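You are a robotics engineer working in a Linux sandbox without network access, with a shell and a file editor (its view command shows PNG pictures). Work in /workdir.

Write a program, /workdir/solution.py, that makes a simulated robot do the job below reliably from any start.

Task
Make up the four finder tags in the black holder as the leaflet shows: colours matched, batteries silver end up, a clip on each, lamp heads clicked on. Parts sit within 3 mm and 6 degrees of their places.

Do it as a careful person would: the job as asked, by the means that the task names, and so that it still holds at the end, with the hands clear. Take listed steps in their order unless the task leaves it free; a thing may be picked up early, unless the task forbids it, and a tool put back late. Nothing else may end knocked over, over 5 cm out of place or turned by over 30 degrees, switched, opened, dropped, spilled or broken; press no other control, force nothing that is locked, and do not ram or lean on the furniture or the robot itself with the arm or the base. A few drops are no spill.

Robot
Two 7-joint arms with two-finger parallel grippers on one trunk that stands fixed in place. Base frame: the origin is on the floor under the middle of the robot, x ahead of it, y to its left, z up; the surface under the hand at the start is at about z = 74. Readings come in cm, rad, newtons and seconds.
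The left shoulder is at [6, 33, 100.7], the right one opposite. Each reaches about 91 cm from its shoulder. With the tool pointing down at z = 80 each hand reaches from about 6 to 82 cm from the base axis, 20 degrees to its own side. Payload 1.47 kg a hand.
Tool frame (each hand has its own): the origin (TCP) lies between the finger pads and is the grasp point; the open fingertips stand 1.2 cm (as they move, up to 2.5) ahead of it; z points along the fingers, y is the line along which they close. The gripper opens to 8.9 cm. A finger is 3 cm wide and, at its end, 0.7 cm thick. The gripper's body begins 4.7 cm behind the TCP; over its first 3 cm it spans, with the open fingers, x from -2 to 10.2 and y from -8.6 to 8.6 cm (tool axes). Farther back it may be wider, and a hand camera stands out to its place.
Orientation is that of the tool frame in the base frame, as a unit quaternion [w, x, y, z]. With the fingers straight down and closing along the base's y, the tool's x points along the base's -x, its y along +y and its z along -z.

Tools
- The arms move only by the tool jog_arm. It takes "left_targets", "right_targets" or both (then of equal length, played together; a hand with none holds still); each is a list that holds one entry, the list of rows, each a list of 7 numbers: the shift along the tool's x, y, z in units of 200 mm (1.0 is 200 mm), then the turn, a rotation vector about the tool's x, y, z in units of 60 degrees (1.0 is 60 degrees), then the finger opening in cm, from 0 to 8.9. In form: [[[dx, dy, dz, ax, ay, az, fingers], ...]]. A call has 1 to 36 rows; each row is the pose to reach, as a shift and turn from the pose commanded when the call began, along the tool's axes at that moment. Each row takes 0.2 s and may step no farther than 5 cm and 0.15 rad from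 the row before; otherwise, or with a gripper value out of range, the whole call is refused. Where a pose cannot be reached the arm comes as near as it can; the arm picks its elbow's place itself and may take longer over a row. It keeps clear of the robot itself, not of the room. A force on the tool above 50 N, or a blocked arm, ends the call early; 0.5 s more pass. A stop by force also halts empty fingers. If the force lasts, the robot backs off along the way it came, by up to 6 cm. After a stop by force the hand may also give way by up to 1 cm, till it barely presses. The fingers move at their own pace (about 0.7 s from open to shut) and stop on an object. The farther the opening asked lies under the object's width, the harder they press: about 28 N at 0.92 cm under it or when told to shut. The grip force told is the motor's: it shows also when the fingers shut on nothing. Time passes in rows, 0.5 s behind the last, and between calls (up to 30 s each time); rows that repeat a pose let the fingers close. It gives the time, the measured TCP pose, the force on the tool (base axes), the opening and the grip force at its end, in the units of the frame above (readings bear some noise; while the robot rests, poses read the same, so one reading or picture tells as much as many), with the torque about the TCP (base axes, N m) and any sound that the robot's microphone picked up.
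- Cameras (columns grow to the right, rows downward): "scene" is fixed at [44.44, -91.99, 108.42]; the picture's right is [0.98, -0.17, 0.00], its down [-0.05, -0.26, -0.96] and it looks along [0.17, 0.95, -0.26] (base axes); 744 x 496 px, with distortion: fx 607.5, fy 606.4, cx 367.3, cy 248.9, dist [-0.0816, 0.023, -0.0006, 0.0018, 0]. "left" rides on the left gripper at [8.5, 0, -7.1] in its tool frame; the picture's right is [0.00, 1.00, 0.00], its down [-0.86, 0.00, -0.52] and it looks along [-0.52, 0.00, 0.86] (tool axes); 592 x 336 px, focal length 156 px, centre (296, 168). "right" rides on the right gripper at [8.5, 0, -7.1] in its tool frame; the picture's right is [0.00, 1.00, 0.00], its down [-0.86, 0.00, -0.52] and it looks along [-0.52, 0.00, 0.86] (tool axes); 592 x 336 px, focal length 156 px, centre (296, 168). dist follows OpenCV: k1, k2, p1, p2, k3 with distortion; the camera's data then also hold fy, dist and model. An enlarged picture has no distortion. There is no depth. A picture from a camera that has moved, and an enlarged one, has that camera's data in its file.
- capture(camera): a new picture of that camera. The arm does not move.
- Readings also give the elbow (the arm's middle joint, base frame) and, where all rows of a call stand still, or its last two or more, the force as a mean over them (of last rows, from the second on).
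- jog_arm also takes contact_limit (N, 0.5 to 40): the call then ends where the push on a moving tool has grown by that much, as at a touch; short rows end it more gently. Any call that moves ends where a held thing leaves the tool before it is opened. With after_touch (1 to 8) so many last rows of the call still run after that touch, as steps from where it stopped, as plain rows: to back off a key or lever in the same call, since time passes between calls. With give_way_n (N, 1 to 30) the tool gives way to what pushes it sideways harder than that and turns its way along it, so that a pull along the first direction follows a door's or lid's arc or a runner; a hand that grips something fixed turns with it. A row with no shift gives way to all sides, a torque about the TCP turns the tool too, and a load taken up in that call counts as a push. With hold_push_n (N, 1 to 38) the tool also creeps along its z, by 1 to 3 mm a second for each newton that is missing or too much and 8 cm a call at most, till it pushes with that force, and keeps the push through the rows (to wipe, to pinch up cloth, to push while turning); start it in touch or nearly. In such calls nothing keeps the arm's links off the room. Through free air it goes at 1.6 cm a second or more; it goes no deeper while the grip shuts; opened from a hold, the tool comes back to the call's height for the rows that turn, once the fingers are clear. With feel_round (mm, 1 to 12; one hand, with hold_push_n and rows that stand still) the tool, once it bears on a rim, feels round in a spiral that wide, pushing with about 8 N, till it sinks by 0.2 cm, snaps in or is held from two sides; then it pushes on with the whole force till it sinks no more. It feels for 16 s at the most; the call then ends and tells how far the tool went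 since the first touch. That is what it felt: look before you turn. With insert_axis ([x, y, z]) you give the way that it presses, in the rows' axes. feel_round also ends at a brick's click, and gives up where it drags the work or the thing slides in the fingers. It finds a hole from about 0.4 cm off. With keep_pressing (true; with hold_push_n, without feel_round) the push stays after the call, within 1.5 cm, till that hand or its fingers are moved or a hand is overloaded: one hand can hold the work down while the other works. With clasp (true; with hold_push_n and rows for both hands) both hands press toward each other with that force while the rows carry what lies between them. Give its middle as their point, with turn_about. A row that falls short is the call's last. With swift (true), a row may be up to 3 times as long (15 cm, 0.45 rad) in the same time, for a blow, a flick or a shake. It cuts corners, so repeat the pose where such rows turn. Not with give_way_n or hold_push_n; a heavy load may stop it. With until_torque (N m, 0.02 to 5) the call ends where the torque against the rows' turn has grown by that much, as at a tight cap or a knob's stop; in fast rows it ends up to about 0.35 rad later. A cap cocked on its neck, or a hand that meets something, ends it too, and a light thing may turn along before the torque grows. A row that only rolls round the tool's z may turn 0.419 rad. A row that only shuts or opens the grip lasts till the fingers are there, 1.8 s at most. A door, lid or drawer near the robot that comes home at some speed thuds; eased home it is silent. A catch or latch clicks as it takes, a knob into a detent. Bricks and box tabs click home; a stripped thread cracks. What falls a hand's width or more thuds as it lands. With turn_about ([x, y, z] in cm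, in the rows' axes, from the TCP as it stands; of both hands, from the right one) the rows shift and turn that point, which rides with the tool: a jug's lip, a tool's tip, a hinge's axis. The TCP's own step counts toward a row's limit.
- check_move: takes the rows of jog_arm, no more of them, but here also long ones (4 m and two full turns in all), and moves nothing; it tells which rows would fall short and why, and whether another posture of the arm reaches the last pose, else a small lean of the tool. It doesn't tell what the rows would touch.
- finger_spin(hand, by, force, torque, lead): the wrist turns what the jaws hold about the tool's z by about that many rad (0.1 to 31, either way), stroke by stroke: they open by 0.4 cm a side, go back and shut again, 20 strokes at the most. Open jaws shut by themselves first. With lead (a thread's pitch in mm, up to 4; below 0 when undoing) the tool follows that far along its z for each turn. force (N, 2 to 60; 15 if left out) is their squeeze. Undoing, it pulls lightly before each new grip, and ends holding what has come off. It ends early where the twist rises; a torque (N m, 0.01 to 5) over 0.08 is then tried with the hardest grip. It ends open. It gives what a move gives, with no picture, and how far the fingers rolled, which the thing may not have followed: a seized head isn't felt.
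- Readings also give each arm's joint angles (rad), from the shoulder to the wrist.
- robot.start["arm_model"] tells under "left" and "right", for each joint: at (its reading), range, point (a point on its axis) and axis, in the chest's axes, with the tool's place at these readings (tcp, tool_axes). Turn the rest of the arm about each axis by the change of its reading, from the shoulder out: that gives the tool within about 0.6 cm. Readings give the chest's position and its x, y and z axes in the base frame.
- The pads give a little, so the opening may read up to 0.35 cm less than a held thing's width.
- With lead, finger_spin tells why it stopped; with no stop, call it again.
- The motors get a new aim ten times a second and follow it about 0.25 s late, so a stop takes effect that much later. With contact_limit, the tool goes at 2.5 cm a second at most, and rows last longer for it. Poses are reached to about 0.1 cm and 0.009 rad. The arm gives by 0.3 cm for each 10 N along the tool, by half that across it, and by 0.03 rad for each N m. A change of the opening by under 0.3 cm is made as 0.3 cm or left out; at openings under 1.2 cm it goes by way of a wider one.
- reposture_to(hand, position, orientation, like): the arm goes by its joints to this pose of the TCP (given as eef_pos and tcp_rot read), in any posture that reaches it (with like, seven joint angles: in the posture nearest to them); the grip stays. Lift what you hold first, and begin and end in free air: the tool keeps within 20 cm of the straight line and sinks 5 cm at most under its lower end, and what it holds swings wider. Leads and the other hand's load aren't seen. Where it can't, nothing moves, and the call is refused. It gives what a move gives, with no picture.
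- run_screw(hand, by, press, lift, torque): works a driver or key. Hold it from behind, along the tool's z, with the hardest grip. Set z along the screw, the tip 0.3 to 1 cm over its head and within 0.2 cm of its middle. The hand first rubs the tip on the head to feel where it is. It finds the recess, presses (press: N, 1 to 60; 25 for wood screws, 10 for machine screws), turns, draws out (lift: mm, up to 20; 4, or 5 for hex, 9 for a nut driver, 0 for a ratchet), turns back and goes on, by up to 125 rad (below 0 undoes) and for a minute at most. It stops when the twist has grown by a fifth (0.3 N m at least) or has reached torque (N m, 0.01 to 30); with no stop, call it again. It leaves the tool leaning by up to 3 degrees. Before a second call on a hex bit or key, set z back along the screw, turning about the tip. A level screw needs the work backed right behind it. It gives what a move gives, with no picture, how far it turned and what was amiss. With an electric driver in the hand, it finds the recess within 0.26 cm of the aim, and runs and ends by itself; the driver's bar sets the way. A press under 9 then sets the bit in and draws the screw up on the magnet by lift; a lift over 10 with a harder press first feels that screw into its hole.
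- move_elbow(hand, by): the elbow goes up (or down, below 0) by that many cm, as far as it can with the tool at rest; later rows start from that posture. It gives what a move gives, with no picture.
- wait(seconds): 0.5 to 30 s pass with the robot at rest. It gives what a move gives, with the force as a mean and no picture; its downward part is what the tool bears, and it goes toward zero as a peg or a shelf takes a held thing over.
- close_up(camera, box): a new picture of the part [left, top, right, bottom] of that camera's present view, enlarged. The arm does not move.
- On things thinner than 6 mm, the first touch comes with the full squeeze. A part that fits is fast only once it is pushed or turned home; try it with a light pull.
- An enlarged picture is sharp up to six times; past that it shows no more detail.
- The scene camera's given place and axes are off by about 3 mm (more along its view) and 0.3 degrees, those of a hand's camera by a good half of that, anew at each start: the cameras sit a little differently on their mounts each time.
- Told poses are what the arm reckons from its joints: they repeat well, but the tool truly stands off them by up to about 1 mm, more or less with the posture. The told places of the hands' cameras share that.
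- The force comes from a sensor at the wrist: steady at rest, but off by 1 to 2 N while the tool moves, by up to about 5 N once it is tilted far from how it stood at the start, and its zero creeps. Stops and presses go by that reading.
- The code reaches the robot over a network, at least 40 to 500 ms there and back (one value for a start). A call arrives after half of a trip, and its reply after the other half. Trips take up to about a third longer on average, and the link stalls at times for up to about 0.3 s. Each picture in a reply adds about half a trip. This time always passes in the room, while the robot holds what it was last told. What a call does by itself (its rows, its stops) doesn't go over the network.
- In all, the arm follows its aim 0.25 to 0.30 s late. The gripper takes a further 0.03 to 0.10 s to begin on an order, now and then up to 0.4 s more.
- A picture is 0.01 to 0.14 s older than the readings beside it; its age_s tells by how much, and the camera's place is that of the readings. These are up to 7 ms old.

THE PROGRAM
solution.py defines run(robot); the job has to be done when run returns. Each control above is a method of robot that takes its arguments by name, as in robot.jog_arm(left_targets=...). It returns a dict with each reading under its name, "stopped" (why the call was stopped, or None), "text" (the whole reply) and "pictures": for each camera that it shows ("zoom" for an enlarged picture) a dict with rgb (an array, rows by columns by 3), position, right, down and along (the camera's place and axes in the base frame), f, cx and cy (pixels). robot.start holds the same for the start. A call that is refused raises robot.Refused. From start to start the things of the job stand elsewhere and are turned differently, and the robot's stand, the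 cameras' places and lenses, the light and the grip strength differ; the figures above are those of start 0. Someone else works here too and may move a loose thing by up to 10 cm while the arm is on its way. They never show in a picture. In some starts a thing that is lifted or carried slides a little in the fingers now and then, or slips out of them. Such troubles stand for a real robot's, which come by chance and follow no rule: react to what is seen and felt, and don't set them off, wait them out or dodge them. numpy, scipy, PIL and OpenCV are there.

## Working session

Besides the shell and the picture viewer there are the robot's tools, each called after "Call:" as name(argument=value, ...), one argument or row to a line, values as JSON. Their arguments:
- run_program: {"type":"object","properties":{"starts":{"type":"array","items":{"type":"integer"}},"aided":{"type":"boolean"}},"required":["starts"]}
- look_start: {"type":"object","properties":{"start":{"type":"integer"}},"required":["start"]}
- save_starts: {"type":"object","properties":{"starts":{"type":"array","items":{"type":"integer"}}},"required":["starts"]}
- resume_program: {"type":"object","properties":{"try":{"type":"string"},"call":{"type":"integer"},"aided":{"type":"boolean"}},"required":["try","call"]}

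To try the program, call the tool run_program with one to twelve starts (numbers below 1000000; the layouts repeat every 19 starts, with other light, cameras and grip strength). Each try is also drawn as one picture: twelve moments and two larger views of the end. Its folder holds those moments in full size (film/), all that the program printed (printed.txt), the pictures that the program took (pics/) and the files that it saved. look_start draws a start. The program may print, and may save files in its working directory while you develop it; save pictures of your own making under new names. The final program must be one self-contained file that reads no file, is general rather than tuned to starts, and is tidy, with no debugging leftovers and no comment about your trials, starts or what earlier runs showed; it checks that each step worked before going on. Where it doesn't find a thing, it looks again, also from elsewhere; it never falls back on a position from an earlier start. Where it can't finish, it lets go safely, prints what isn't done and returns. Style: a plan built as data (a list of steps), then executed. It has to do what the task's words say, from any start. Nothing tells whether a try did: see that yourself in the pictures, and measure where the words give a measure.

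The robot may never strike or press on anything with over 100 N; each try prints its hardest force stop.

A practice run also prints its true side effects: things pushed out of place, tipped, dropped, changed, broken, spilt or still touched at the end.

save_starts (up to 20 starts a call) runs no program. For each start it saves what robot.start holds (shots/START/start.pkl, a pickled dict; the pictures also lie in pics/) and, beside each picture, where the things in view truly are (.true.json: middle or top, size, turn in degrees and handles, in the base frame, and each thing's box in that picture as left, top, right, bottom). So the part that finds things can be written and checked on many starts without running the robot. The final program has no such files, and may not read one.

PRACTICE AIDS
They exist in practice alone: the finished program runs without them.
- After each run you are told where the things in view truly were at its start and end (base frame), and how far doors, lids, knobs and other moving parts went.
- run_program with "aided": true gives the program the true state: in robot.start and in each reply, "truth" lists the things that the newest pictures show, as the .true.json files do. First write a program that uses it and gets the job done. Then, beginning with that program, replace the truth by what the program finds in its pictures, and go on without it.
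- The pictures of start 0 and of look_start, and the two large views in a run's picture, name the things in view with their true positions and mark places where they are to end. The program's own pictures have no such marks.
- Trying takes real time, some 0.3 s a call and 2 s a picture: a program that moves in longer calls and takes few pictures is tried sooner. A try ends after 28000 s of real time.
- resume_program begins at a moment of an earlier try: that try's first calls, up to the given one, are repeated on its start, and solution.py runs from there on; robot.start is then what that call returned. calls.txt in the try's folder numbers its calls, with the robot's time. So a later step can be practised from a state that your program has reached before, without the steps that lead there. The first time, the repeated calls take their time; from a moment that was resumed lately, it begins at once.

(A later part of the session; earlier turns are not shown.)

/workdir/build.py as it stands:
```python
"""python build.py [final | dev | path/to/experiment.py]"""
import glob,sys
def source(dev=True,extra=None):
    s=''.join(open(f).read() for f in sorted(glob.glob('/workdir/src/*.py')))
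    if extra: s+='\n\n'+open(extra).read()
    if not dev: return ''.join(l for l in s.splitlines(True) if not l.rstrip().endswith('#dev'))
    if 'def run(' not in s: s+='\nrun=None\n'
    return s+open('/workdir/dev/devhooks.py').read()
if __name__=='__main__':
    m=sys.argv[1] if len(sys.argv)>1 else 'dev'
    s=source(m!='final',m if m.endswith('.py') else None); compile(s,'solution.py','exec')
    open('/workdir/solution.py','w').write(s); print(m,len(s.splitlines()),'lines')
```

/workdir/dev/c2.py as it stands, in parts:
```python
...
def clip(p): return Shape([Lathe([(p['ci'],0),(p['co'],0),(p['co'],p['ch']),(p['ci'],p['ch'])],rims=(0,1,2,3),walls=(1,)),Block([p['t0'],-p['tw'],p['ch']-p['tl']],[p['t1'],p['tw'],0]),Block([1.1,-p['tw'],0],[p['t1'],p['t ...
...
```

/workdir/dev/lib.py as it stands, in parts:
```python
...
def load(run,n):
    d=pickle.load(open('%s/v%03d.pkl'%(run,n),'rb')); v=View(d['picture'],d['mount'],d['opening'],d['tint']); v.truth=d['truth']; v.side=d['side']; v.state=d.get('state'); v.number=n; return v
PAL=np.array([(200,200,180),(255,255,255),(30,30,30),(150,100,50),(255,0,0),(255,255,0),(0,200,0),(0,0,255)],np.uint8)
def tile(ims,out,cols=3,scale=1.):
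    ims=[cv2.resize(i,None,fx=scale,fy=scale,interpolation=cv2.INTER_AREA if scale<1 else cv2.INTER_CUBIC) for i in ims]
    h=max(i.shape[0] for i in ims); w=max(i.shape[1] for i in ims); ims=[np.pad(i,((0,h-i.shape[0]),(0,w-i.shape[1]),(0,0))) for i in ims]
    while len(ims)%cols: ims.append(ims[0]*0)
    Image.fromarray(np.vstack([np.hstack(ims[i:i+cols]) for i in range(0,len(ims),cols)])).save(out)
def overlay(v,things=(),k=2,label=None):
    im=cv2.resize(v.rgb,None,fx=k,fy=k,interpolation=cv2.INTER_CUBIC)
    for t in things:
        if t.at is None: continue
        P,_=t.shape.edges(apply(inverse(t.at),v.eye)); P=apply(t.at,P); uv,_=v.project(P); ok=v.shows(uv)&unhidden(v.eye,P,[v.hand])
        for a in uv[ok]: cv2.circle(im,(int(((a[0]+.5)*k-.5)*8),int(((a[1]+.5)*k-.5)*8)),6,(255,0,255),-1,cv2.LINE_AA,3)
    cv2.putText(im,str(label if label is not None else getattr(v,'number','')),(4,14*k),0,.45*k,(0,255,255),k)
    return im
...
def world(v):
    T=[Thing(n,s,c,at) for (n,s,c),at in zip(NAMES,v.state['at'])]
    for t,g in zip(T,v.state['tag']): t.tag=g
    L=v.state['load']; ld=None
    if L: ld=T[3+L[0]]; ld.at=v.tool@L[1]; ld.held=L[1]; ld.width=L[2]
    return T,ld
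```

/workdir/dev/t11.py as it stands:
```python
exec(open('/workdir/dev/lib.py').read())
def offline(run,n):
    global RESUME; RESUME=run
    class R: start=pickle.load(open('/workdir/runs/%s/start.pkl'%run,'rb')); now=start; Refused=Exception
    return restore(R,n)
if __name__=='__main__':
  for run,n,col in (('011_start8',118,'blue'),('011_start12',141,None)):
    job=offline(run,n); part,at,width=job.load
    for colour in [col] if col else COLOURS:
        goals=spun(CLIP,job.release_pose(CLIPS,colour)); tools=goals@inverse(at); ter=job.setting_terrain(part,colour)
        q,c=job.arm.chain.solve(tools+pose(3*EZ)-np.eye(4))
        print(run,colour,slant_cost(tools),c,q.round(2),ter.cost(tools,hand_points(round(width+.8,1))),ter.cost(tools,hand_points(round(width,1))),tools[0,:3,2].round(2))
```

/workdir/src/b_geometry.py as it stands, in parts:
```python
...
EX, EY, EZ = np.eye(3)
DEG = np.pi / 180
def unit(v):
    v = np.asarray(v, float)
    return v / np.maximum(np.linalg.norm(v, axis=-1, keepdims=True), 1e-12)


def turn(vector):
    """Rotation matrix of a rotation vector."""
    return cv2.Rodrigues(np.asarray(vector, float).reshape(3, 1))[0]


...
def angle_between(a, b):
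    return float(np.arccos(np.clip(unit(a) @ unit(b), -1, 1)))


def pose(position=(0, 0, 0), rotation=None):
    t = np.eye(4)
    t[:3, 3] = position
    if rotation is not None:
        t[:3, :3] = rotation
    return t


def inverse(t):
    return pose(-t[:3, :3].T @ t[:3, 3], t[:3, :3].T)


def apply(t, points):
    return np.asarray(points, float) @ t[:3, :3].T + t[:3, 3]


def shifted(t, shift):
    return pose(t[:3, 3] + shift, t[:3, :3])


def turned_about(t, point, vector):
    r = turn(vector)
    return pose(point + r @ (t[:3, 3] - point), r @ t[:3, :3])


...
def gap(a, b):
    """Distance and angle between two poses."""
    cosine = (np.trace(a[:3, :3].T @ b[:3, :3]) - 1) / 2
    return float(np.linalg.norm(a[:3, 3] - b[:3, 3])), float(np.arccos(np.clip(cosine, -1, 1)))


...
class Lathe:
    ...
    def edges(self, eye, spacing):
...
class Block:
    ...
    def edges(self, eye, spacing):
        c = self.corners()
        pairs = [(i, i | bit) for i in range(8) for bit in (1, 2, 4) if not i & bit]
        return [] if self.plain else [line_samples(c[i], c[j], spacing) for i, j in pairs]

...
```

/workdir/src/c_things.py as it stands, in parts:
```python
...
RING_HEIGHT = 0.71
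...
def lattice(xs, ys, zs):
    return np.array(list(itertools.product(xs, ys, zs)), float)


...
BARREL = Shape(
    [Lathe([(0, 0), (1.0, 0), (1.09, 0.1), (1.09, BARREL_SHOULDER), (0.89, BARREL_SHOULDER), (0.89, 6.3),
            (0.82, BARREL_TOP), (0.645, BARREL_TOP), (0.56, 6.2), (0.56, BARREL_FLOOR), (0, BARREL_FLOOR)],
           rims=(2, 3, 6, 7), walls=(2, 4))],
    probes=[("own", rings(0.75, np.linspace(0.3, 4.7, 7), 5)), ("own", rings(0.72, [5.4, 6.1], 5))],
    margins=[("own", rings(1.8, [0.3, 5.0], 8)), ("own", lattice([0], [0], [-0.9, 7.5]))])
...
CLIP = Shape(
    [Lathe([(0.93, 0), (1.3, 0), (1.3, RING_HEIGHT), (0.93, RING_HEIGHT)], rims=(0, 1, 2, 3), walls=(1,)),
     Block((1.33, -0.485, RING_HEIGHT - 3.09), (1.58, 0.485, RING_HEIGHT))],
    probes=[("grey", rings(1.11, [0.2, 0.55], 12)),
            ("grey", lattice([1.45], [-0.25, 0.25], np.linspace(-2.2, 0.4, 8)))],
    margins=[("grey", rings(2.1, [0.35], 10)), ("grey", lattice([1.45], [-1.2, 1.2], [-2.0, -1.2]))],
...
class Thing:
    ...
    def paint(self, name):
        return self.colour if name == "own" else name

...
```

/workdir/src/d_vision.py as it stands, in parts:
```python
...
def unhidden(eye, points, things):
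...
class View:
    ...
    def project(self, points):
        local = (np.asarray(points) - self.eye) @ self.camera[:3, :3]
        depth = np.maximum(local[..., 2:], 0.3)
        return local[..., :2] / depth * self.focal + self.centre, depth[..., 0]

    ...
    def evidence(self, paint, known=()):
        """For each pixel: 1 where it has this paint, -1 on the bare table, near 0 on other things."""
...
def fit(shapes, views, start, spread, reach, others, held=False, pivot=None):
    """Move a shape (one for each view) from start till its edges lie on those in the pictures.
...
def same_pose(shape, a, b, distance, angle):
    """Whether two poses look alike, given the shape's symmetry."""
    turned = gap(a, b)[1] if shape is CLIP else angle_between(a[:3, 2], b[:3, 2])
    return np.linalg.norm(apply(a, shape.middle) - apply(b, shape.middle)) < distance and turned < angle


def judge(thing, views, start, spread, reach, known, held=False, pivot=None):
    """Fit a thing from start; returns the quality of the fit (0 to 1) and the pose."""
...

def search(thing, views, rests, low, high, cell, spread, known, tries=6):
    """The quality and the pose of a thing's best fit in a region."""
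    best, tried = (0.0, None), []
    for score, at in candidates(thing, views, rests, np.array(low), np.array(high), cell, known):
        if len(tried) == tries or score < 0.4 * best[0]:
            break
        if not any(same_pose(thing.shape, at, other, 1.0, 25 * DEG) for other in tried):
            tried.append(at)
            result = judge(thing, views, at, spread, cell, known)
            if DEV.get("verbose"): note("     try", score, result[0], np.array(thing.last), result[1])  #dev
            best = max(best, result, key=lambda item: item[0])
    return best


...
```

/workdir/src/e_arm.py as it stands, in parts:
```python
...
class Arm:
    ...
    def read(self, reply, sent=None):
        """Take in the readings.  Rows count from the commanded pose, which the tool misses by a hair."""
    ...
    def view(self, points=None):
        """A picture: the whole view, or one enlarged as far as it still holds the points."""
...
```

View /workdir/tmp/show.png

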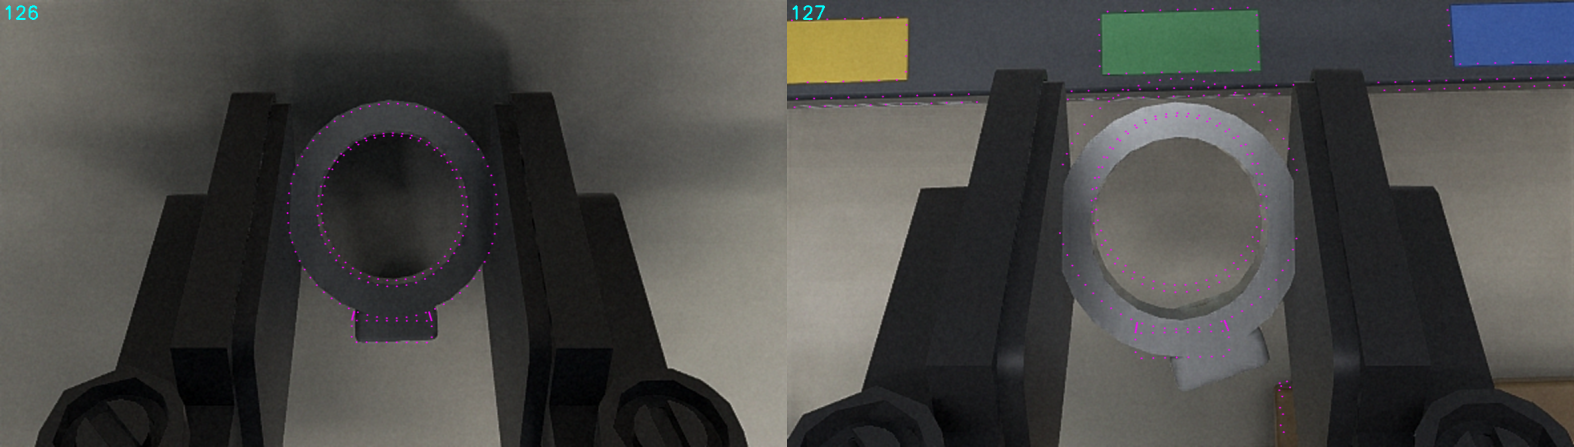

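```bash
cd /workdir; python - <<'E'
import re,glob
for f in sorted(glob.glob('runs/011*/log.txt')+glob.glob('runs/008*/log.txt')):
    print(f); cur=None; out=[]
    for l in open(f):
        if l.startswith('MOVE'):
            if cur: out.append(cur)
            cur=[' '.join(l.split()[2:4])[:12],[]]
        m=re.search(r' w (\S+) g (\S+)',l)
        if m and cur and float(m[2])>10:
            w=round(float(m[1]),2)
            if not cur[1] or abs(cur[1][-1]-w)>.025: cur[1].append(w)
    print('  '.join('%s%s'%(a,b) for a,b in out+[cur] if 'clip' in a or len(b)>1))
E
grep -h -B3 -A3 "left the tool" runs/011*/log.txt | cut -c1-260
```

```text
runs/008_start5/log.txt
clip right[2.59]  clip right[2.59]  clip right[2.59]  clip right[2.59]  clip right[2.52]
runs/008_start8/log.txt
load red lamp head 0.690 [0.927 0.525 126.00] [-0.108 0.004 0.004] [-0.010 0.141 -0.045] true-est(tool) [-0.044 0.020 -0.043] tilt 92 vs 92.2
  setting 1.615 16
  stand off [1.498 2.599 0.799] 3.731
   #440 jog l 25  t 814.100 [34.85, -19.37, 84.81] w 1.560 g 0.000 F [-0.6, -0.6, -0.2] q [1.02, 0.74, 0.26, 1.35, -0.55, 1.35, -0.65] stopped in row 5 (left hand): the held thing left the tool; the commanded pose is now the measured one stopped in row 5 (left
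TROUBLE the left arm was stopped: stopped in row 5 (left hand): the held thing left the tool; the commanded pose is now the measured one
   #441 jog l 2  t 815.400 [34.81, -19.38, 84.81] w 1.560 g 0.100 F [-0.3, -0.3, -0.5] q [1.03, 0.74, 0.26, 1.35, -0.55, 1.35, -0.66]  
   #442 jog l 2  t 817.000 [34.81, -19.38, 84.8] w 3.360 g 0.100 F [-0.3, -0.3, -0.4] q [1.03, 0.74, 0.26, 1.35, -0.55, 1.35, -0.66]  
   #443 jog l 21  t 822.300 [25.12, -25.37, 95.79] w 3.360 g 0.000 F [0.1, -0.3, -0.1] q [1.25, 0.47, 0.07, 1.45, -0.19, 1.19, 1.38]  
--
load battery 0.495 [0.616 0.414 70.08] [-0.099 0.010 -0.037] [0.471 -0.212 0.152] true-est(tool) [-0.027 -0.062 0.045] tilt 1 vs 1.6
  setting 0.740 1
  stand off [-4.818 1.337 0.000] 0.514
   #172 jog l 17  t 248.300 [52.01, 12.96, 86.87] w 0.000 g 22.400 F [0.1, 0.2, 0.0] q [0.2, 0.14, 0.21, 2.23, -0.05, 0.61, -0.03] stopped in row 6 (left hand): the held thing left the tool; the commanded pose is now the measured one stopped in row 6 (left han
TROUBLE the left arm was stopped: stopped in row 6 (left hand): the held thing left the tool; the commanded pose is now the measured one
   #173 jog l 2  t 249.400 [51.98, 12.95, 86.86] w 0.000 g 22.000 F [-0.1, 0.0, 0.0] q [0.2, 0.14, 0.21, 2.23, -0.04, 0.61, -0.03]  
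   #174 jog l 2  t 250.700 [51.98, 12.95, 86.86] w 1.800 g 0.000 F [0.0, 0.0, 0.1] q [0.2, 0.14, 0.21, 2.23, -0.04, 0.61, -0.03]  
   #175 jog l 3  t 252.200 [51.99, 12.92, 92.79] w 1.800 g 0.000 F [-0.2, 0.1, 0.2] q [0.2, 0.04, 0.22, 2.16, -0.01, 0.78, -0.06]  Traceback (most recent call last):
  File "<stdin>", line 12, in <module>
  File "<stdin>", line 12, in <genexpr>
TypeError: cannot unpack non-iterable NoneType object
```

```bash
cd /workdir; python - <<'E'
import re,glob
for f in sorted(glob.glob('runs/011*/log.txt')):
    print(f); cur=None; out=[]
    for l in open(f):
        if l.startswith('MOVE'):
            if cur: out.append(cur)
            cur=[' '.join(l.split()[2:4])[:12],[]]
        m=re.search(r' w (\S+) g (\S+)',l)
        if m and cur and float(m[2])>10:
            w=round(float(m[1]),2)
            if not cur[1] or abs(cur[1][-1]-w)>.025: cur[1].append(w)
    print('  '.join('%s%s'%(a,b) for a,b in out+[cur] if 'clip' in a or len(b)>1))
E
grep -h -A16 "#175 jog" runs/011_start4/log.txt | cut -c1-200; grep -h -A8 "^MOVE.*battery.*aside" runs/011_start4/log.txt | grep -v "   #" | cut -c1-200 | head -20
```

```text
runs/011_start12/log.txt
clip left[2.6]  clip left[2.6]  clip right[2.6, 2.52]  clip right[2.56, 2.52]  clip left[2.56]  clip right[2.6]  clip left[2.6]  clip left[2.6]
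runs/011_start3/log.txt
yellow barre[2.11, 2.08]  green barrel[2.17, 2.08]  battery left[1.05, 0.99]  clip left[2.6, 2.57]  clip left[2.6, 2.57]  clip right[2.6]  clip right[2.6]  clip left[2.6, 2.51]  clip left[2.6, 2.57]  clip left[2.6]  clip right[2.6]  clip left[2.6, 2.57]  clip left[2.6]  clip left[2.6]  clip left[2.6]  clip left[2.6]
runs/011_start4/log.txt
blue barrel[2.16, 2.11]  battery left[1.03, 0.0]  battery left[1.03, 0.99]
runs/011_start8/log.txt
battery left[1.05, 1.01]  clip left[2.61]  clip left[2.57]  clip left[2.61]  clip right[2.61]  clip left[2.61]
   #175 jog l 3  t 252.200 [51.99, 12.92, 92.79] w 1.800 g 0.000 F [-0.2, 0.1, 0.2] q [0.2, 0.04, 0.22, 2.16, -0.01, 0.78, -0.06]  
   #176 rep l 0  t 254.100 [41.77, 5.9, 100.85] w 1.800 g 0.100 F [0.0, 0.0, -0.2] q [0.67, -0.18, 0.02, 2.14, -0.09, 1.07, 0.73]  
   #177 jog l 3  t 255.400 [41.81, 5.83, 95.74] w 1.800 g 0.100 F [-0.2, -0.1, 0.3] q [0.66, -0.13, 0.03, 2.24, -0.11, 0.93, 0.74]  
   view 73 f 291
   #179 jog l 5  t 257.800 [41.81, 19.95, 95.83] w 1.800 g 0.200 F [0.0, -0.2, 0.2] q [0.52, -0.39, -0.14, 2.48, -0.13, 0.92, 0.46]  
   view 74 f 293
racked 0.000 [51.04 18.32 74.44]z[-0.006 0.002 1.000]x[1.000 0.014 0.006]
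racked 0.337 [51.07 13.16 78.84]z[0.007 -0.015 -1.000]x[1.000 -0.009 0.007]
racked 0.191 [51.06 7.885 74.44]z[-0.001 0.012 1.000]x[1.000 0.022 0.001]
racked 0.202 [51.07 2.701 74.44]z[-0.004 0.001 1.000]x[1.000 0.017 0.004]
find battery [51.18 26.82 74.40] 0.889
  not easy None [np.float64(5.2)]
  not easy None [np.float64(5.2)]
MOVE blue battery left aside 7.700 [51.02 24.40 76.60]z[-0.000 -0.004 -1.000]x[-0.060 -0.998 0.004] lean 90.000 0.900
   #181 jog l 17  t 263.300 [51.2, 24.36, 81.25] w 1.800 g 0.000 F [-0.1, 0.3, 0.0] q [0.58, 0.23, -0.39, 2.27, 0.14, 0.66, -1.55]  
   view 75 f 156
   view 76 f 877
MOVE blue battery left aside 7.700 [51.02 24.40 76.60]z[-0.000 -0.004 -1.000]x[-0.060 -0.998 0.004] lean 90.000 0.900
   view 75 f 156
   view 76 f 877
track battery 0.812 [0.782 0.862 140.25] [0.091 0.060 0.074] 0.511
   view 77 f 652
track battery 0.579 [0.789 0.436 129.94] [0.002 -0.037 0.012] 0.497
--
MOVE blue battery left aside 4.795 [43.33 13.03 76.65]z[-0.013 0.008 -1.000]x[0.859 -0.513 -0.015] lean 90.000 0.900
   view 82 f 156
   view 83 f 700
track battery 0.829 [0.815 0.862 128.28] [0.045 0.006 0.020] 0.658
   view 84 f 531
track battery 0.651 [0.766 0.566 122.44] [0.024 0.005 0.028] 0.656
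```

```bash
cd /workdir; cat dev/exp_peck.py | head -30; cat dev/t5.py
python - <<'E'
import re
p='src/d_vision.py'; s=open(p).read()
s=s.replace('''def search(thing, views, rests,''','''def best_fit(thing, views, starts, spread, reach, known, held=False):
    """The quality and the pose of the best of the fits from several starts."""
    return max((judge(thing, views, start, spread, reach, known, held) for start in starts), key=lambda item: item[0])


def fit_closely(thing, view, spread, known):
    """A fit to a hair.  Rims that lie close together mislead a single fit, so it starts from all round."""
    steps = np.arange(-2, 3) * 0.11
    fits = [fit([thing.shape], [view], shifted(thing.at, shift), spread, 0.07, known)
            for shift in lattice(steps, steps, [0]) if np.linalg.norm(shift) < 0.3]
    return max(fits, key=lambda found: found.support - 0.25 * np.linalg.norm(apply(found.at, thing.shape.middle) - thing.middle))


def slides(thing, view, held, count=10):
    """The poses that a held part may have slid to between the pads, as far as its paints tell."""
    shape, steps = thing.shape, np.arange(-6, 7) * 0.2
    pivot = apply(held, RING_HEIGHT / 2 * EZ if shape is CLIP else shape.middle)
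    spins = np.arange(-30, 31, 15) if shape is CLIP else [0]
    poses = np.array([shifted(turned_about(held @ pose(rotation=turn(EZ * spin * DEG)), pivot, EY * swing * DEG), shift)
                      for spin in spins for swing in range(-32, 33, 8) for shift in lattice(steps, [0], steps)])
    placed, scores = view.tool @ poses, 0
    for groups, weight in ((shape.probes, 1), (shape.margins, -0.7)):
        for name, points in groups:
            image = view.evidence(thing.paint(name))
            pixels = view.project(points @ placed[:, :3, :3].transpose(0, 2, 1) + placed[:, None, :3, 3])[0]
            x, y = np.moveaxis(np.clip(pixels, 0, view.size - 1).astype(int), 2, 0)
            said = image[y, x] if weight > 0 else np.maximum(image[y, x], 0)
            scores = scores + weight * said.sum(axis=1) / sum(len(points) for _, points in groups)
    scores -= 0.04 * np.linalg.norm(poses[:, :3] - held[:3], axis=(1, 2))
    found = []
    for at in poses[np.argsort(-scores)[:300]]:
        if len(found) < count and not any(same_pose(shape, at, other, 0.35, 10 * DEG) for other in found):
            found.append(at)
    return found


def search(thing, views, rests,''')
open(p,'w').write(s)
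E
cat > dev/t12.py <<'E'
# slide search: false switches with the true prior, recovery with a perturbed prior (stand-off views)
exec(open('/workdir/dev/lib.py').read())
import re
IN_HAND=(0.12, 0.05, 0.12, 0.03, 0.05, 0.04); SLID=(0.4,0.05,0.4,0.03,0.2,0.04)
rng=np.random.default_rng(0)
def measure(part,view,at,known):
    q0,a0=judge(part,[view],at,IN_HAND,0.2,known,held=True); l0=part.last
    best=(0,None,None)
    for s in slides(part,view,at):
        q,a=judge(part,[view],s,SLID,0.2,known,held=True)
        if q>best[0]: best=(q,a,part.last)
    return (q0,a0,l0),best
def diff(part,a,b): return np.linalg.norm(apply(a,part.shape.middle)-apply(b,part.shape.middle)), (gap(a,b)[1] if part.shape is CLIP else angle_between(a[:3,2],b[:3,2]))/DEG
for run in sys.argv[1:]:
    L=open('runs/%s/log.txt'%run).read().split('\n'); vs=[]
    for i,l in enumerate(L):
        if 'stand off' in l:
            for m in L[i+1:i+8]:
                if m.startswith('TROUBLE'): break
                if m.startswith('   view'): vs.append(int(m.split()[1])); break
    for n in vs[::2]:
        v=load('runs/'+run,n); T,part=world(v); known=[t for t in T if t.at is not None and t is not part]; at=part.held
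        t0=time.time(); t,w=measure(part,v,at,known); dt=time.time()-t0
        s='%s %3d %-10s tight %.2f(%.2f) wide %.2f(%.2f) d %.2f %4.1f |'%(run[4:],n,part.name[-10:],t[0],t[2][0],w[0],w[2][0],*diff(part,t[1],w[1]))
        for k in range(2):
            p=shifted(turned_about(t[1],np.array([0,0,1.5]),EY*rng.normal()*8*DEG),rng.normal(size=3)*(.4,0,.4))
            t2,w2=measure(part,v,p,known)
            s+=' [%.2f %2.0f] t %.2f(%.2f) %.2f %4.1f w %.2f(%.2f) %.2f %4.1f |'%(*diff(part,p,t[1]),t2[0],t2[2][0],*diff(part,t2[1],t[1]),w2[0],w2[2][0],*diff(part,w2[1],t[1]))
        print(s)
    print(dt)
E
export OMP_NUM_THREADS=1; python dev/t12.py 011_start3 > tmp/a.txt & python dev/t12.py 011_start8 011_start12 > tmp/b.txt; wait; cat tmp/a.txt tmp/b.txt
```

```text
RESUME='011_start3'
def run(robot):
    job=restore(robot,85); arm=job.arm; part=job.load.part; base=job.fitted(BARRELS,'red'); rng=np.random.default_rng(0)
    tool=job.release_pose(CLIPS,'red')@inverse(job.load.at); start=shifted(tool,1.4*EZ+.3*EZ)
    arm.go(start,pace=.4)
    def rel():
        view=arm.view(job.load_box()); K=job.things(base)
        f=fit([CLIP],[view],job.load.at,(.05,.05,.05,.02,.04,.03),.08,K,held=True); job.load=job.load._replace(at=f.at)
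        ld=Thing('l',CLIP,at=view.tool@f.at)
        g=fit([BARREL],[view],base.at,(.15,.15,.03,.005,.005,.1),.1,K+[ld],pivot=apply(base.at,BARREL_TOP*EZ)); base.at=g.at
        return ld.at[:3,3]-apply(g.at,BARREL_TOP*EZ),g.support,ld.at[:2,2]/DEG
    for k in range(26):
        e,s,tilt=rel(); want=heading(rng.uniform(0,7))*rng.uniform(0,.16)
        arm.nudge((want-e)*(1,1,0)+(.25-e[2])*EZ); e,s,tilt=rel(); t0=arm.tool.copy(); F0,T0=arm.force,arm.torque
        st=arm.nudge(-.8*EZ,.1,contact_limit=2.5); d=arm.tool[:3,3]-t0[:3,3]; o=''
        if st:
            arm.nudge(-.08*EZ); arm.follow([arm.aim]*3); o='F '+fmt(arm.force-F0)+' T '+fmt(arm.torque-T0)+' dz %.2f'%(arm.tool[2,3]-t0[2,3])
        print('%.2f'%np.hypot(*e[:2]),np.round(e,2),'%.1f'%s,np.round(tilt,1),'d',np.round(d,2),o)
        arm.nudge((t0[2,3]-arm.tool[2,3])*EZ)
exec(open('dev/lib.py').read())
DEV['echo']=False
SH={'holder':HOLDER,'rack':RACK,'pegs':PEG_BOARD,'batt':BATTERY,'barrel':BARREL,'head':HEAD,'clip':CLIP}
def job_of(s):
    class R: start=pickle.load(open('runs/007_start%d/start.pkl'%s,'rb'))
    j=Job(R); W,bare,clutter=pickle.load(open('tmp/w%d.pkl'%s,'rb'))
    for t,w in zip(j.fixtures,W): t.at=w[2]
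    for n,c,a in W[3:]: next(p for p in j.parts if p.shape is SH[n] and p.at is None and p.colour==c).at=a
    j.ground=Ground(j.holder); j.ground.bare,j.ground.clutter=bare,clutter; j.arm=j.arms[0]
    return j
if __name__=='__main__':
  for s in map(int,sys.argv[1:]):
    j=job_of(s)
    for kind in (BARRELS,BATTERIES,CLIPS,HEADS):
        o=[]; t0=time.time()
        for patient in(True,False):
            for c in COLOURS:
                for k in range(4):
                    if j.fitted(kind,c): break
                    try: m,fits=j.choose(kind,c,patient)
                    except Later: break
                    except Trouble as e: o.append('XX '+c); break
                    j.arm=m.arm; g=m.grip.part
                    o.append('%s%s %s %.1f a%d t%d%s'%('' if fits else 'ASIDE '+m.part.name+' ',c[0],m.arm.side[0],m.cost,np.degrees(np.arctan2(g[0,2],-g[2,2])),np.degrees(np.arccos(-m.tool[2,2])),'' if m.slack>.5 else ' tight'))
                    if fits: b,p=j.seat(kind,c); m.part.at=b.at@p; m.part.tag=c
                    else: m.part.at=m.goals[best_setting(m.arm,g,m.grip.width,m.goals,j.terrain(m.part))[1]]; m.part.asides+=1
        print(s,kind.name[:4],' | '.join(o),'%.0fs'%(time.time()-t0),flush=True)
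start3  17 red barrel tight 0.84(0.78) wide 0.84(0.78) d 0.02  0.1 | [0.06  1] t 0.84(0.78) 0.01  0.0 w 0.84(0.78) 0.00  0.0 | [0.39  4] t 0.62(0.43) 0.30  4.6 w 0.84(0.78) 0.01  0.0 |
start3  33 een barrel tight 0.81(0.72) wide 0.81(0.73) d 0.01  0.0 | [0.57  6] t 0.61(0.42) 0.41  4.1 w 0.81(0.73) 0.01  0.0 | [0.45 19] t 0.44(0.31) 0.56 15.7 w 0.81(0.73) 0.01  0.0 |
start3  49 battery    tight 0.56(0.71) wide 0.56(0.57) d 1.29 35.3 | [0.47  4] t 0.46(0.74) 0.45  2.2 w 0.59(0.51) 1.37 36.6 | [0.54  1] t 0.31(0.34) 0.47  2.4 w 0.55(0.58) 1.39 34.4 |
start3  65 battery    tight 0.69(0.78) wide 0.59(0.56) d 1.28 25.6 | [0.43  7] t 0.62(0.65) 0.39  4.0 w 0.72(0.78) 0.03  0.2 | [0.10  4] t 0.69(0.78) 0.04  0.2 w 0.69(0.78) 0.00  0.0 |
start3  83 clip       tight 0.80(0.73) wide 0.80(0.73) d 0.00  0.0 | [0.23  1] t 0.80(0.74) 0.01  0.1 w 0.80(0.73) 0.00  0.1 | [0.53  5] t 0.00(0.19) 0.59  5.5 w 0.80(0.73) 0.00  0.1 |
start3 107 clip       tight 0.80(0.71) wide 0.80(0.71) d 0.00  0.0 | [0.49 10] t 0.00(0.18) 0.37 12.0 w 0.80(0.71) 0.00  0.1 | [0.80  2] t 0.00(0.20) 0.83  5.6 w 0.80(0.71) 0.00  0.1 |
start3 127 clip       tight 0.00(0.19) wide 0.81(0.73) d 0.41 15.8 | [0.95 14] t 0.00(0.15) 0.93 15.5 w 0.81(0.73) 0.41 15.8 | [0.31  0] t 0.00(0.21) 0.17  1.5 w 0.81(0.73) 0.41 15.8 |
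start3 147 clip       tight 0.81(0.74) wide 0.81(0.74) d 0.00  0.0 | [0.41  3] t 0.81(0.74) 0.01  0.2 w 0.81(0.74) 0.00  0.0 | [0.59  3] t 0.00(0.10) 0.55  3.8 w 0.81(0.74) 0.00  0.0 |
start3 174 clip       tight 0.78(0.69) wide 0.78(0.69) d 0.00  0.0 | [0.56  3] t 0.00(0.21) 0.64  3.8 w 0.78(0.69) 0.00  0.1 | [0.85  5] t 0.31(0.20) 0.69  7.0 w 0.78(0.69) 0.00  0.0 |
start3 194 clip       tight 0.79(0.69) wide 0.79(0.69) d 0.00  0.0 | [0.43  8] t 0.15(0.12) 0.39 10.5 w 0.79(0.69) 0.00  0.0 | [0.77  5] t 0.00(0.14) 0.69  5.5 w 0.79(0.69) 0.00  0.0 |
start3 212  lamp head tight 0.54(0.64) wide 0.45(0.42) d 0.36  4.7 | [0.49  2] t 0.08(0.24) 0.49  2.6 w 0.49(0.48) 0.17  2.2 | [0.49 10] t 0.29(0.29) 0.37 10.7 w 0.45(0.36) 0.60 36.9 |
start3 230  lamp head tight 0.53(0.76) wide 0.53(0.77) d 0.01  0.0 | [0.88  6] t 0.05(0.24) 0.95  4.8 w 0.53(0.77) 0.00  0.0 | [0.54  3] t 0.44(0.53) 0.41  2.4 w 0.53(0.77) 0.00  0.0 |
start3 248  lamp head tight 0.59(0.76) wide 0.51(0.40) d 0.68 24.0 | [0.60  1] t 0.25(0.16) 0.60  1.1 w 0.52(0.40) 0.90 25.9 | [0.62  4] t 0.47(0.48) 0.59  1.7 w 0.51(0.51) 0.12  2.1 |
0.4399111270904541
start8  17 red barrel tight 0.84(0.79) wide 0.84(0.79) d 0.00  0.0 | [0.06  1] t 0.84(0.79) 0.01  0.0 w 0.84(0.79) 0.00  0.0 | [0.38  4] t 0.59(0.38) 0.29  4.9 w 0.84(0.79) 0.00  0.0 |
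start8  33 een barrel tight 0.75(0.63) wide 0.75(0.63) d 0.00  0.0 | [0.56  6] t 0.52(0.36) 0.50  7.4 w 0.75(0.63) 0.01  0.0 | [0.48 19] t 0.39(0.27) 0.57 16.1 w 0.75(0.63) 0.01  0.1 |
start8  49 battery    tight 0.44(0.66) wide 0.58(0.54) d 0.92 11.5 | [0.46  4] t 0.39(0.62) 0.36  0.8 w 0.61(0.52) 1.43 16.7 | [0.54  1] t 0.41(0.39) 0.53  2.1 w 0.60(0.52) 1.49 16.4 |
start8  65 battery    tight 0.53(0.62) wide 0.55(0.43) d 0.70 18.6 | [0.41  7] t 0.47(0.53) 0.36  0.2 w 0.56(0.49) 1.85 25.8 | [0.11  4] t 0.53(0.61) 0.05  0.1 w 0.57(0.46) 1.03 17.8 |
start8  83 clip       tight 0.79(0.72) wide 0.79(0.72) d 0.00  0.0 | [0.23  1] t 0.79(0.72) 0.00  0.0 w 0.79(0.72) 0.00  0.1 | [0.54  5] t 0.26(0.21) 0.48  5.4 w 0.79(0.72) 0.00  0.1 |
start8 103 clip       tight 0.77(0.66) wide 0.77(0.66) d 0.00  0.0 | [0.44 10] t 0.21(0.16) 0.42  7.7 w 0.77(0.66) 0.00  0.1 | [0.82  2] t 0.00(0.18) 0.79  4.1 w 0.77(0.66) 0.00  0.1 |
start8 126 clip       tight 0.80(0.71) wide 0.80(0.71) d 0.00  0.0 | [0.90 14] t 0.42(0.33) 0.78 17.4 w 0.80(0.71) 0.00  0.1 | [0.31  0] t 0.00(0.17) 0.46  2.1 w 0.79(0.71) 0.00  0.1 |
start8 145  lamp head tight 0.49(0.78) wide 0.49(0.78) d 0.01  0.0 | [0.41  3] t 0.44(0.77) 0.04  0.1 w 0.49(0.78) 0.00  0.0 | [0.54  3] t 0.35(0.31) 0.40  9.2 w 0.50(0.72) 0.05  0.2 |
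start8 175  lamp head tight 0.55(0.64) wide 0.51(0.37) d 0.96 29.5 | [0.53  3] t 0.50(0.53) 0.37  5.8 w 0.52(0.38) 0.98 29.5 | [0.86  5] t 0.34(0.35) 0.92  9.7 w 0.52(0.38) 1.01 29.3 |
0.3746941089630127
start12  17 red barrel tight 0.88(0.85) wide 0.88(0.85) d 0.00  0.0 | [0.54  8] t 0.59(0.44) 0.49  9.0 w 0.88(0.85) 0.00  0.0 | [0.84  5] t 0.49(0.34) 0.93  4.7 w 0.88(0.85) 0.00  0.0 |
start12  33 een barrel tight 0.86(0.83) wide 0.86(0.83) d 0.01  0.0 | [0.49  2] t 0.59(0.46) 0.40  7.8 w 0.86(0.83) 0.01  0.0 | [0.50 10] t 0.60(0.40) 0.56 11.0 w 0.86(0.83) 0.00  0.0 |
start12  49 battery    tight 0.67(0.80) wide 0.68(0.72) d 0.42  8.3 | [0.78  6] t 0.58(0.49) 0.78  9.3 w 0.68(0.72) 0.43  8.4 | [0.55  3] t 0.67(0.77) 0.50  2.4 w 0.64(0.59) 0.52 13.0 |
start12  65 battery    tight 0.64(0.73) wide 0.63(0.60) d 0.21  5.4 | [0.59  1] t 0.38(0.44) 0.59  4.6 w 0.63(0.60) 0.23  5.3 | [0.65  4] t 0.57(0.53) 0.59  3.9 w 0.60(0.53) 0.70 17.0 |
start12  88 clip       tight 0.81(0.77) wide 0.81(0.77) d 0.00  0.0 | [0.52  7] t 0.81(0.77) 0.01  0.1 w 0.81(0.77) 0.00  0.0 | [0.37 18] t 0.72(0.60) 0.26 10.3 w 0.81(0.77) 0.00  0.1 |
start12 112 clip       tight 0.83(0.78) wide 0.83(0.78) d 0.00  0.0 | [0.32  1] t 0.83(0.78) 0.01  0.1 w 0.83(0.78) 0.00  0.0 | [0.82 11] t 0.00(0.19) 0.77 13.3 w 0.83(0.78) 0.00  0.0 |
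start12 132 clip       tight 0.81(0.73) wide 0.81(0.73) d 0.00  0.0 | [0.66  6] t 0.80(0.72) 0.04  0.5 w 0.81(0.73) 0.00  0.0 | [0.34  1] t 0.80(0.72) 0.02  0.3 w 0.81(0.73) 0.00  0.0 |
start12 159 clip       tight 0.83(0.76) wide 0.83(0.76) d 0.00  0.0 | [0.50  5] t 0.82(0.75) 0.02  0.5 w 0.83(0.76) 0.00  0.0 | [0.75  3] t 0.00(0.19) 0.63  5.4 w 0.83(0.76) 0.00  0.0 |
start12 183  lamp head tight 0.64(0.72) wide 0.46(0.31) d 0.55 16.6 | [0.81 11] t 0.33(0.37) 0.70 11.0 w 0.64(0.72) 0.00  0.0 | [0.26  3] t 0.64(0.72) 0.00  0.0 w 0.50(0.39) 0.38  6.4 |
start12 203  lamp head tight 0.65(0.75) wide 0.47(0.31) d 0.90 11.6 | [0.12  3] t 0.65(0.75) 0.01  0.0 w 0.49(0.37) 0.32  9.5 | [0.37  6] t 0.54(0.54) 0.15  1.7 w 0.65(0.75) 0.00  0.0 |
start12 226  lamp head tight 0.42(0.80) wide 0.58(0.43) d 0.22 26.4 | [0.70  7] t 0.29(0.31) 0.80  6.8 w 0.57(0.42) 0.24 27.3 | [0.94  2] t 0.25(0.28) 0.91  3.4 w 0.58(0.42) 0.24 27.1 |
0.4024481773376465
```

```bash
cd /workdir; python - <<'E'
exec(open('/workdir/dev/lib.py').read())
ims=[]
for r,n in (('011_start8',49),('011_start3',212),('011_start12',226)):
    v=load('runs/'+r,n); T,ld=world(v); ims.append(overlay(v,[ld],k=1)); p=PAL[v.paints]; p[v.blind]=p[v.blind]//2+(60,0,60); ims.append(p)
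tile(ims,'tmp/show.png',cols=2)
E
```

```text
(no output)
```

View /workdir/tmp/show.png

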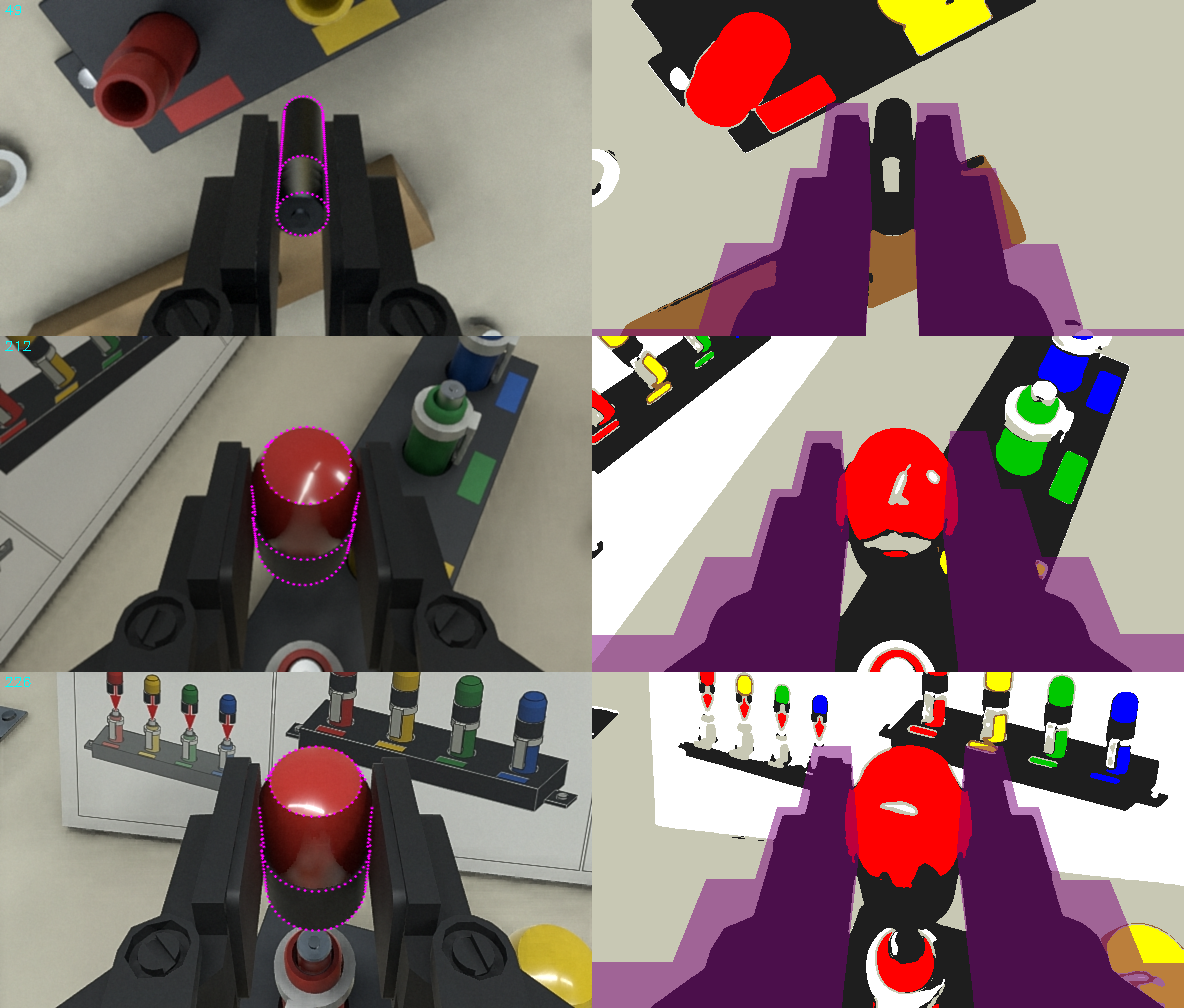

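```bash
cd /workdir; python - <<'E'
p='src/d_vision.py'; s=open(p).read()
a=s.index('def slides('); b=s.index('def search(')
s=s[:a]+'''def slides(shape, view, held, count=12):
    """The poses that a held part may have slid to between the pads, as far as blurred edges tell."""
    pivot, steps = apply(held, RING_HEIGHT / 2 * EZ if shape is CLIP else shape.middle), np.arange(-11, 12) * 0.1
    layer, grain = view.layer(2)
    slopes = np.stack(np.gradient(layer, axis=(1, 0)), axis=2) * 4
    poses, scores = [], []
    for spin, swing in itertools.product(np.arange(-30, 31, 15) if shape is CLIP else [0], range(-28, 29, 4)):
        at = turned_about(held @ pose(rotation=turn(EZ * spin * DEG)), pivot, EY * swing * DEG)
        placed = view.tool @ at
        points, directions = (column[::2] for column in shape.edges(apply(inverse(placed), view.eye)))
        points, directions = apply(placed, points), directions @ placed[:3, :3].T
        along = view.project(points + 0.01 * directions)[0] - view.project(points)[0]
        share = np.linalg.norm(along, axis=1) * unhidden(view.eye, points, [view.hand])
        shifts = lattice(steps, [0], steps)
        pixels = view.project(points + (shifts @ view.tool[:3, :3].T)[:, None])[0]
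        x, y = np.moveaxis(np.clip(pixels + 0.5, 0, view.size - 1).astype(int), 2, 0)
        across = np.einsum("spkc,pk->spc", slopes[y, x], unit(along[:, ::-1] * (1, -1)))
        clear = np.clip(np.linalg.norm(across, axis=2) / (3 * grain + 6), 0, 1)
        scores += list(clear @ share / (share.sum() + 1e-6) - 0.04 * np.linalg.norm(shifts, axis=1) - 0.001 * abs(swing))
        poses += [(at, shift) for shift in shifts]
    found = []
    for k in np.argsort(scores)[::-1][:400]:
        at = shifted(*poses[k])
        if len(found) < count and not any(same_pose(shape, at, other, 0.25, 7 * DEG) for other in found):
            found.append(at)
    return found


'''+s[b:]
open(p,'w').write(s)
p='dev/t12.py'; s=open(p).read()
s=s.replace('slides(part,view,at)','slides(part.shape,view,at)').replace("if q>best[0]: best","if best[2] is None or part.last[0]>best[2][0]: best").replace("for n in vs[::2]:","for n in vs:").replace("        t0=time.time(); t,w","        if part.shape in (BARREL,CLIP) and n%4!=3: continue\n        t0=time.time(); t,w")
s=s.replace("tight %.2f(%.2f) wide %.2f(%.2f)","t %.2f w %.2f").replace("t[0],t[2][0],w[0],w[2][0]","t[2][0],w[2][0]").replace("t %.2f(%.2f) %.2f %4.1f w %.2f(%.2f) %.2f %4.1f","t %.2f %.2f %2.0f w %.2f %.2f %2.0f").replace("t2[0],t2[2][0]","t2[2][0]").replace("w2[0],w2[2][0]","w2[2][0]")
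open(p,'w').write(s)
E
export OMP_NUM_THREADS=1; python dev/t12.py 011_start3 > tmp/a.txt & python dev/t12.py 011_start8 011_start12 > tmp/b.txt; wait; cat tmp/a.txt tmp/b.txt | cut -c6-
```

```text
3  49 battery    t 0.71 w 0.74 d 0.42  2.1 | [0.05  1] t 0.71 0.04  0 w 0.74 0.44  2 | [0.37  4] t 0.50 0.32  5 w 0.74 0.43  2 |
3  57 battery    t 0.77 w 0.77 d 0.01  0.0 | [0.67  6] t 0.40 0.60  3 w 0.60 0.69 17 | [0.74 19] t 0.54 0.82 21 w 0.60 1.42 39 |
3  65 battery    t 0.78 w 0.78 d 0.02  0.1 | [0.47  4] t 0.69 0.44  1 w 0.78 0.01  0 | [0.54  1] t 0.42 0.51  2 w 0.78 0.05  0 |
3  73 battery    t 0.78 w 0.80 d 0.95 21.8 | [0.44  7] t 0.74 0.38  0 w 0.80 0.05  0 | [0.11  4] t 0.79 0.07  0 w 0.80 0.06  0 |
3  83 clip       t 0.73 w 0.74 d 0.00  0.0 | [0.23  1] t 0.74 0.01  0 w 0.74 0.00  0 | [0.53  5] t 0.19 0.59  6 w 0.73 0.00  0 |
3 107 clip       t 0.71 w 0.71 d 0.00  0.0 | [0.49 10] t 0.18 0.37 12 w 0.71 0.00  0 | [0.80  2] t 0.20 0.83  6 w 0.71 0.00  0 |
3 127 clip       t 0.19 w 0.73 d 0.41 15.8 | [0.95 14] t 0.15 0.93 15 w 0.73 0.41 16 | [0.31  0] t 0.21 0.17  1 w 0.73 0.41 16 |
3 147 clip       t 0.74 w 0.74 d 0.00  0.0 | [0.41  3] t 0.74 0.01  0 w 0.74 0.00  0 | [0.59  3] t 0.10 0.55  4 w 0.74 0.00  0 |
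3 212  lamp head t 0.64 w 0.57 d 0.96 16.8 | [0.54  3] t 0.49 0.39  4 w 0.51 0.29 13 | [0.87  5] t 0.29 0.82  4 w 0.57 0.41  3 |
3 222  lamp head t 0.75 w 0.75 d 0.00  0.0 | [0.55  8] t 0.58 0.51 14 w 0.75 0.00  0 | [0.85  5] t 0.31 0.82  5 w 0.75 0.01  0 |
3 230  lamp head t 0.76 w 0.77 d 0.00  0.0 | [0.50  2] t 0.21 0.35  4 w 0.77 0.00  0 | [0.56 10] t 0.27 0.51 13 w 0.77 0.00  0 |
3 240  lamp head t 0.63 w 0.59 d 0.49 17.8 | [0.88  6] t 0.27 0.88  8 w 0.56 1.07 25 | [0.54  3] t 0.52 0.52  5 w 0.62 1.03 22 |
3 248  lamp head t 0.76 w 0.62 d 0.22  4.6 | [0.60  1] t 0.16 0.60  1 w 0.60 0.28  6 | [0.62  4] t 0.48 0.59  2 w 0.62 0.21  5 |
3 263  lamp head t 0.75 w 0.76 d 0.00  0.0 | [0.51  7] t 0.76 0.03  0 w 0.76 0.01  0 | [0.10 18] t 0.34 0.14 19 w 0.76 0.01  0 |
0422897338867
8  49 battery    t 0.66 w 0.66 d 0.05  0.1 | [0.05  1] t 0.66 0.06  0 w 0.66 0.09  0 | [0.36  4] t 0.51 0.35  7 w 0.58 1.49 25 |
8  57 battery    t 0.65 w 0.72 d 0.57  2.6 | [0.65  6] t 0.43 0.58  3 w 0.60 1.26 25 | [0.73 19] t 0.44 0.82 21 w 0.57 0.40 12 |
8  65 battery    t 0.62 w 0.66 d 0.55  2.5 | [0.46  4] t 0.65 0.48  2 w 0.66 0.55  3 | [0.54  1] t 0.33 0.55  4 w 0.66 0.55  3 |
8  73 battery    t 0.74 w 0.74 d 0.03  0.1 | [0.41  7] t 0.56 0.39  4 w 0.74 0.03  0 | [0.11  4] t 0.73 0.03  0 w 0.74 0.03  0 |
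8  83 clip       t 0.72 w 0.72 d 0.00  0.0 | [0.23  1] t 0.72 0.00  0 w 0.72 0.00  0 | [0.54  5] t 0.21 0.48  5 w 0.72 0.00  0 |
8 103 clip       t 0.66 w 0.66 d 0.00  0.0 | [0.44 10] t 0.16 0.42  8 w 0.66 0.00  0 | [0.82  2] t 0.18 0.79  4 w 0.66 0.00  0 |
8 134  lamp head t 0.66 w 0.67 d 0.02  0.1 | [0.78 14] t 0.41 0.68 16 w 0.55 1.89 29 | [0.31  0] t 0.66 0.00  0 w 0.67 0.01  0 |
8 145  lamp head t 0.78 w 0.78 d 0.00  0.0 | [0.41  3] t 0.77 0.04  0 w 0.78 0.00  0 | [0.54  3] t 0.31 0.40  9 w 0.78 0.00  0 |
8 160  lamp head t 0.70 w 0.71 d 0.01  0.0 | [0.53  3] t 0.56 0.38  6 w 0.71 0.01  0 | [0.86  5] t 0.28 0.84  8 w 0.59 0.25  6 |
8 175  lamp head t 0.64 w 0.56 d 0.30  6.1 | [0.56  8] t 0.30 0.43 11 w 0.58 0.51 16 | [0.86  5] t 0.34 1.01  4 w 0.58 0.91 18 |
3537712097168
12  49 battery    t 0.80 w 0.80 d 0.03  0.2 | [0.48  2] t 0.53 0.41  2 w 0.80 0.03  0 | [0.45 10] t 0.59 0.51 10 w 0.80 0.31  2 |
12  57 battery    t 0.79 w 0.80 d 0.05  0.2 | [0.78  6] t 0.40 0.68  6 w 0.80 0.04  0 | [0.55  3] t 0.79 0.53  2 w 0.80 0.10  0 |
12  65 battery    t 0.73 w 0.74 d 0.44  2.0 | [0.59  1] t 0.44 0.59  5 w 0.74 0.01  0 | [0.65  4] t 0.53 0.59  4 w 0.74 0.41  2 |
12  78 battery    t 0.77 w 0.77 d 0.14  0.7 | [0.41  7] t 0.75 0.45  2 w 0.77 0.14  1 | [0.37 18] t 0.45 0.27 16 w 0.76 0.31  2 |
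12 159 clip       t 0.76 w 0.76 d 0.00  0.0 | [0.32  1] t 0.76 0.01  0 w 0.76 0.00  0 | [0.85 11] t 0.14 0.82 12 w 0.76 0.00  0 |
12 175  lamp head t 0.84 w 0.84 d 0.00  0.0 | [0.67  6] t 0.51 0.53  4 w 0.84 0.00  0 | [0.33  1] t 0.84 0.02  0 w 0.84 0.00  0 |
12 183  lamp head t 0.72 w 0.73 d 0.00  0.0 | [0.46  5] t 0.65 0.23  2 w 0.73 0.00  0 | [0.71  3] t 0.38 0.76  9 w 0.72 0.00  0 |
12 193  lamp head t 0.78 w 0.79 d 0.01  0.0 | [0.82 11] t 0.37 0.69 10 w 0.79 0.01  0 | [0.26  3] t 0.79 0.00  0 w 0.79 0.01  0 |
12 203  lamp head t 0.75 w 0.75 d 0.00  0.0 | [0.12  3] t 0.75 0.01  0 w 0.75 0.00  0 | [0.37  6] t 0.54 0.15  2 w 0.75 0.01  0 |
12 211  lamp head t 0.87 w 0.87 d 0.00  0.0 | [0.76  7] t 0.34 0.79  6 w 0.87 0.00  0 | [0.92  2] t 0.31 0.93  3 w 0.87 0.00  0 |
12 226  lamp head t 0.80 w 0.80 d 0.00  0.0 | [0.11  4] t 0.80 0.00  0 w 0.80 0.00  0 | [0.51 15] t 0.41 0.48 12 w 0.80 0.00  0 |
2765426635742
```

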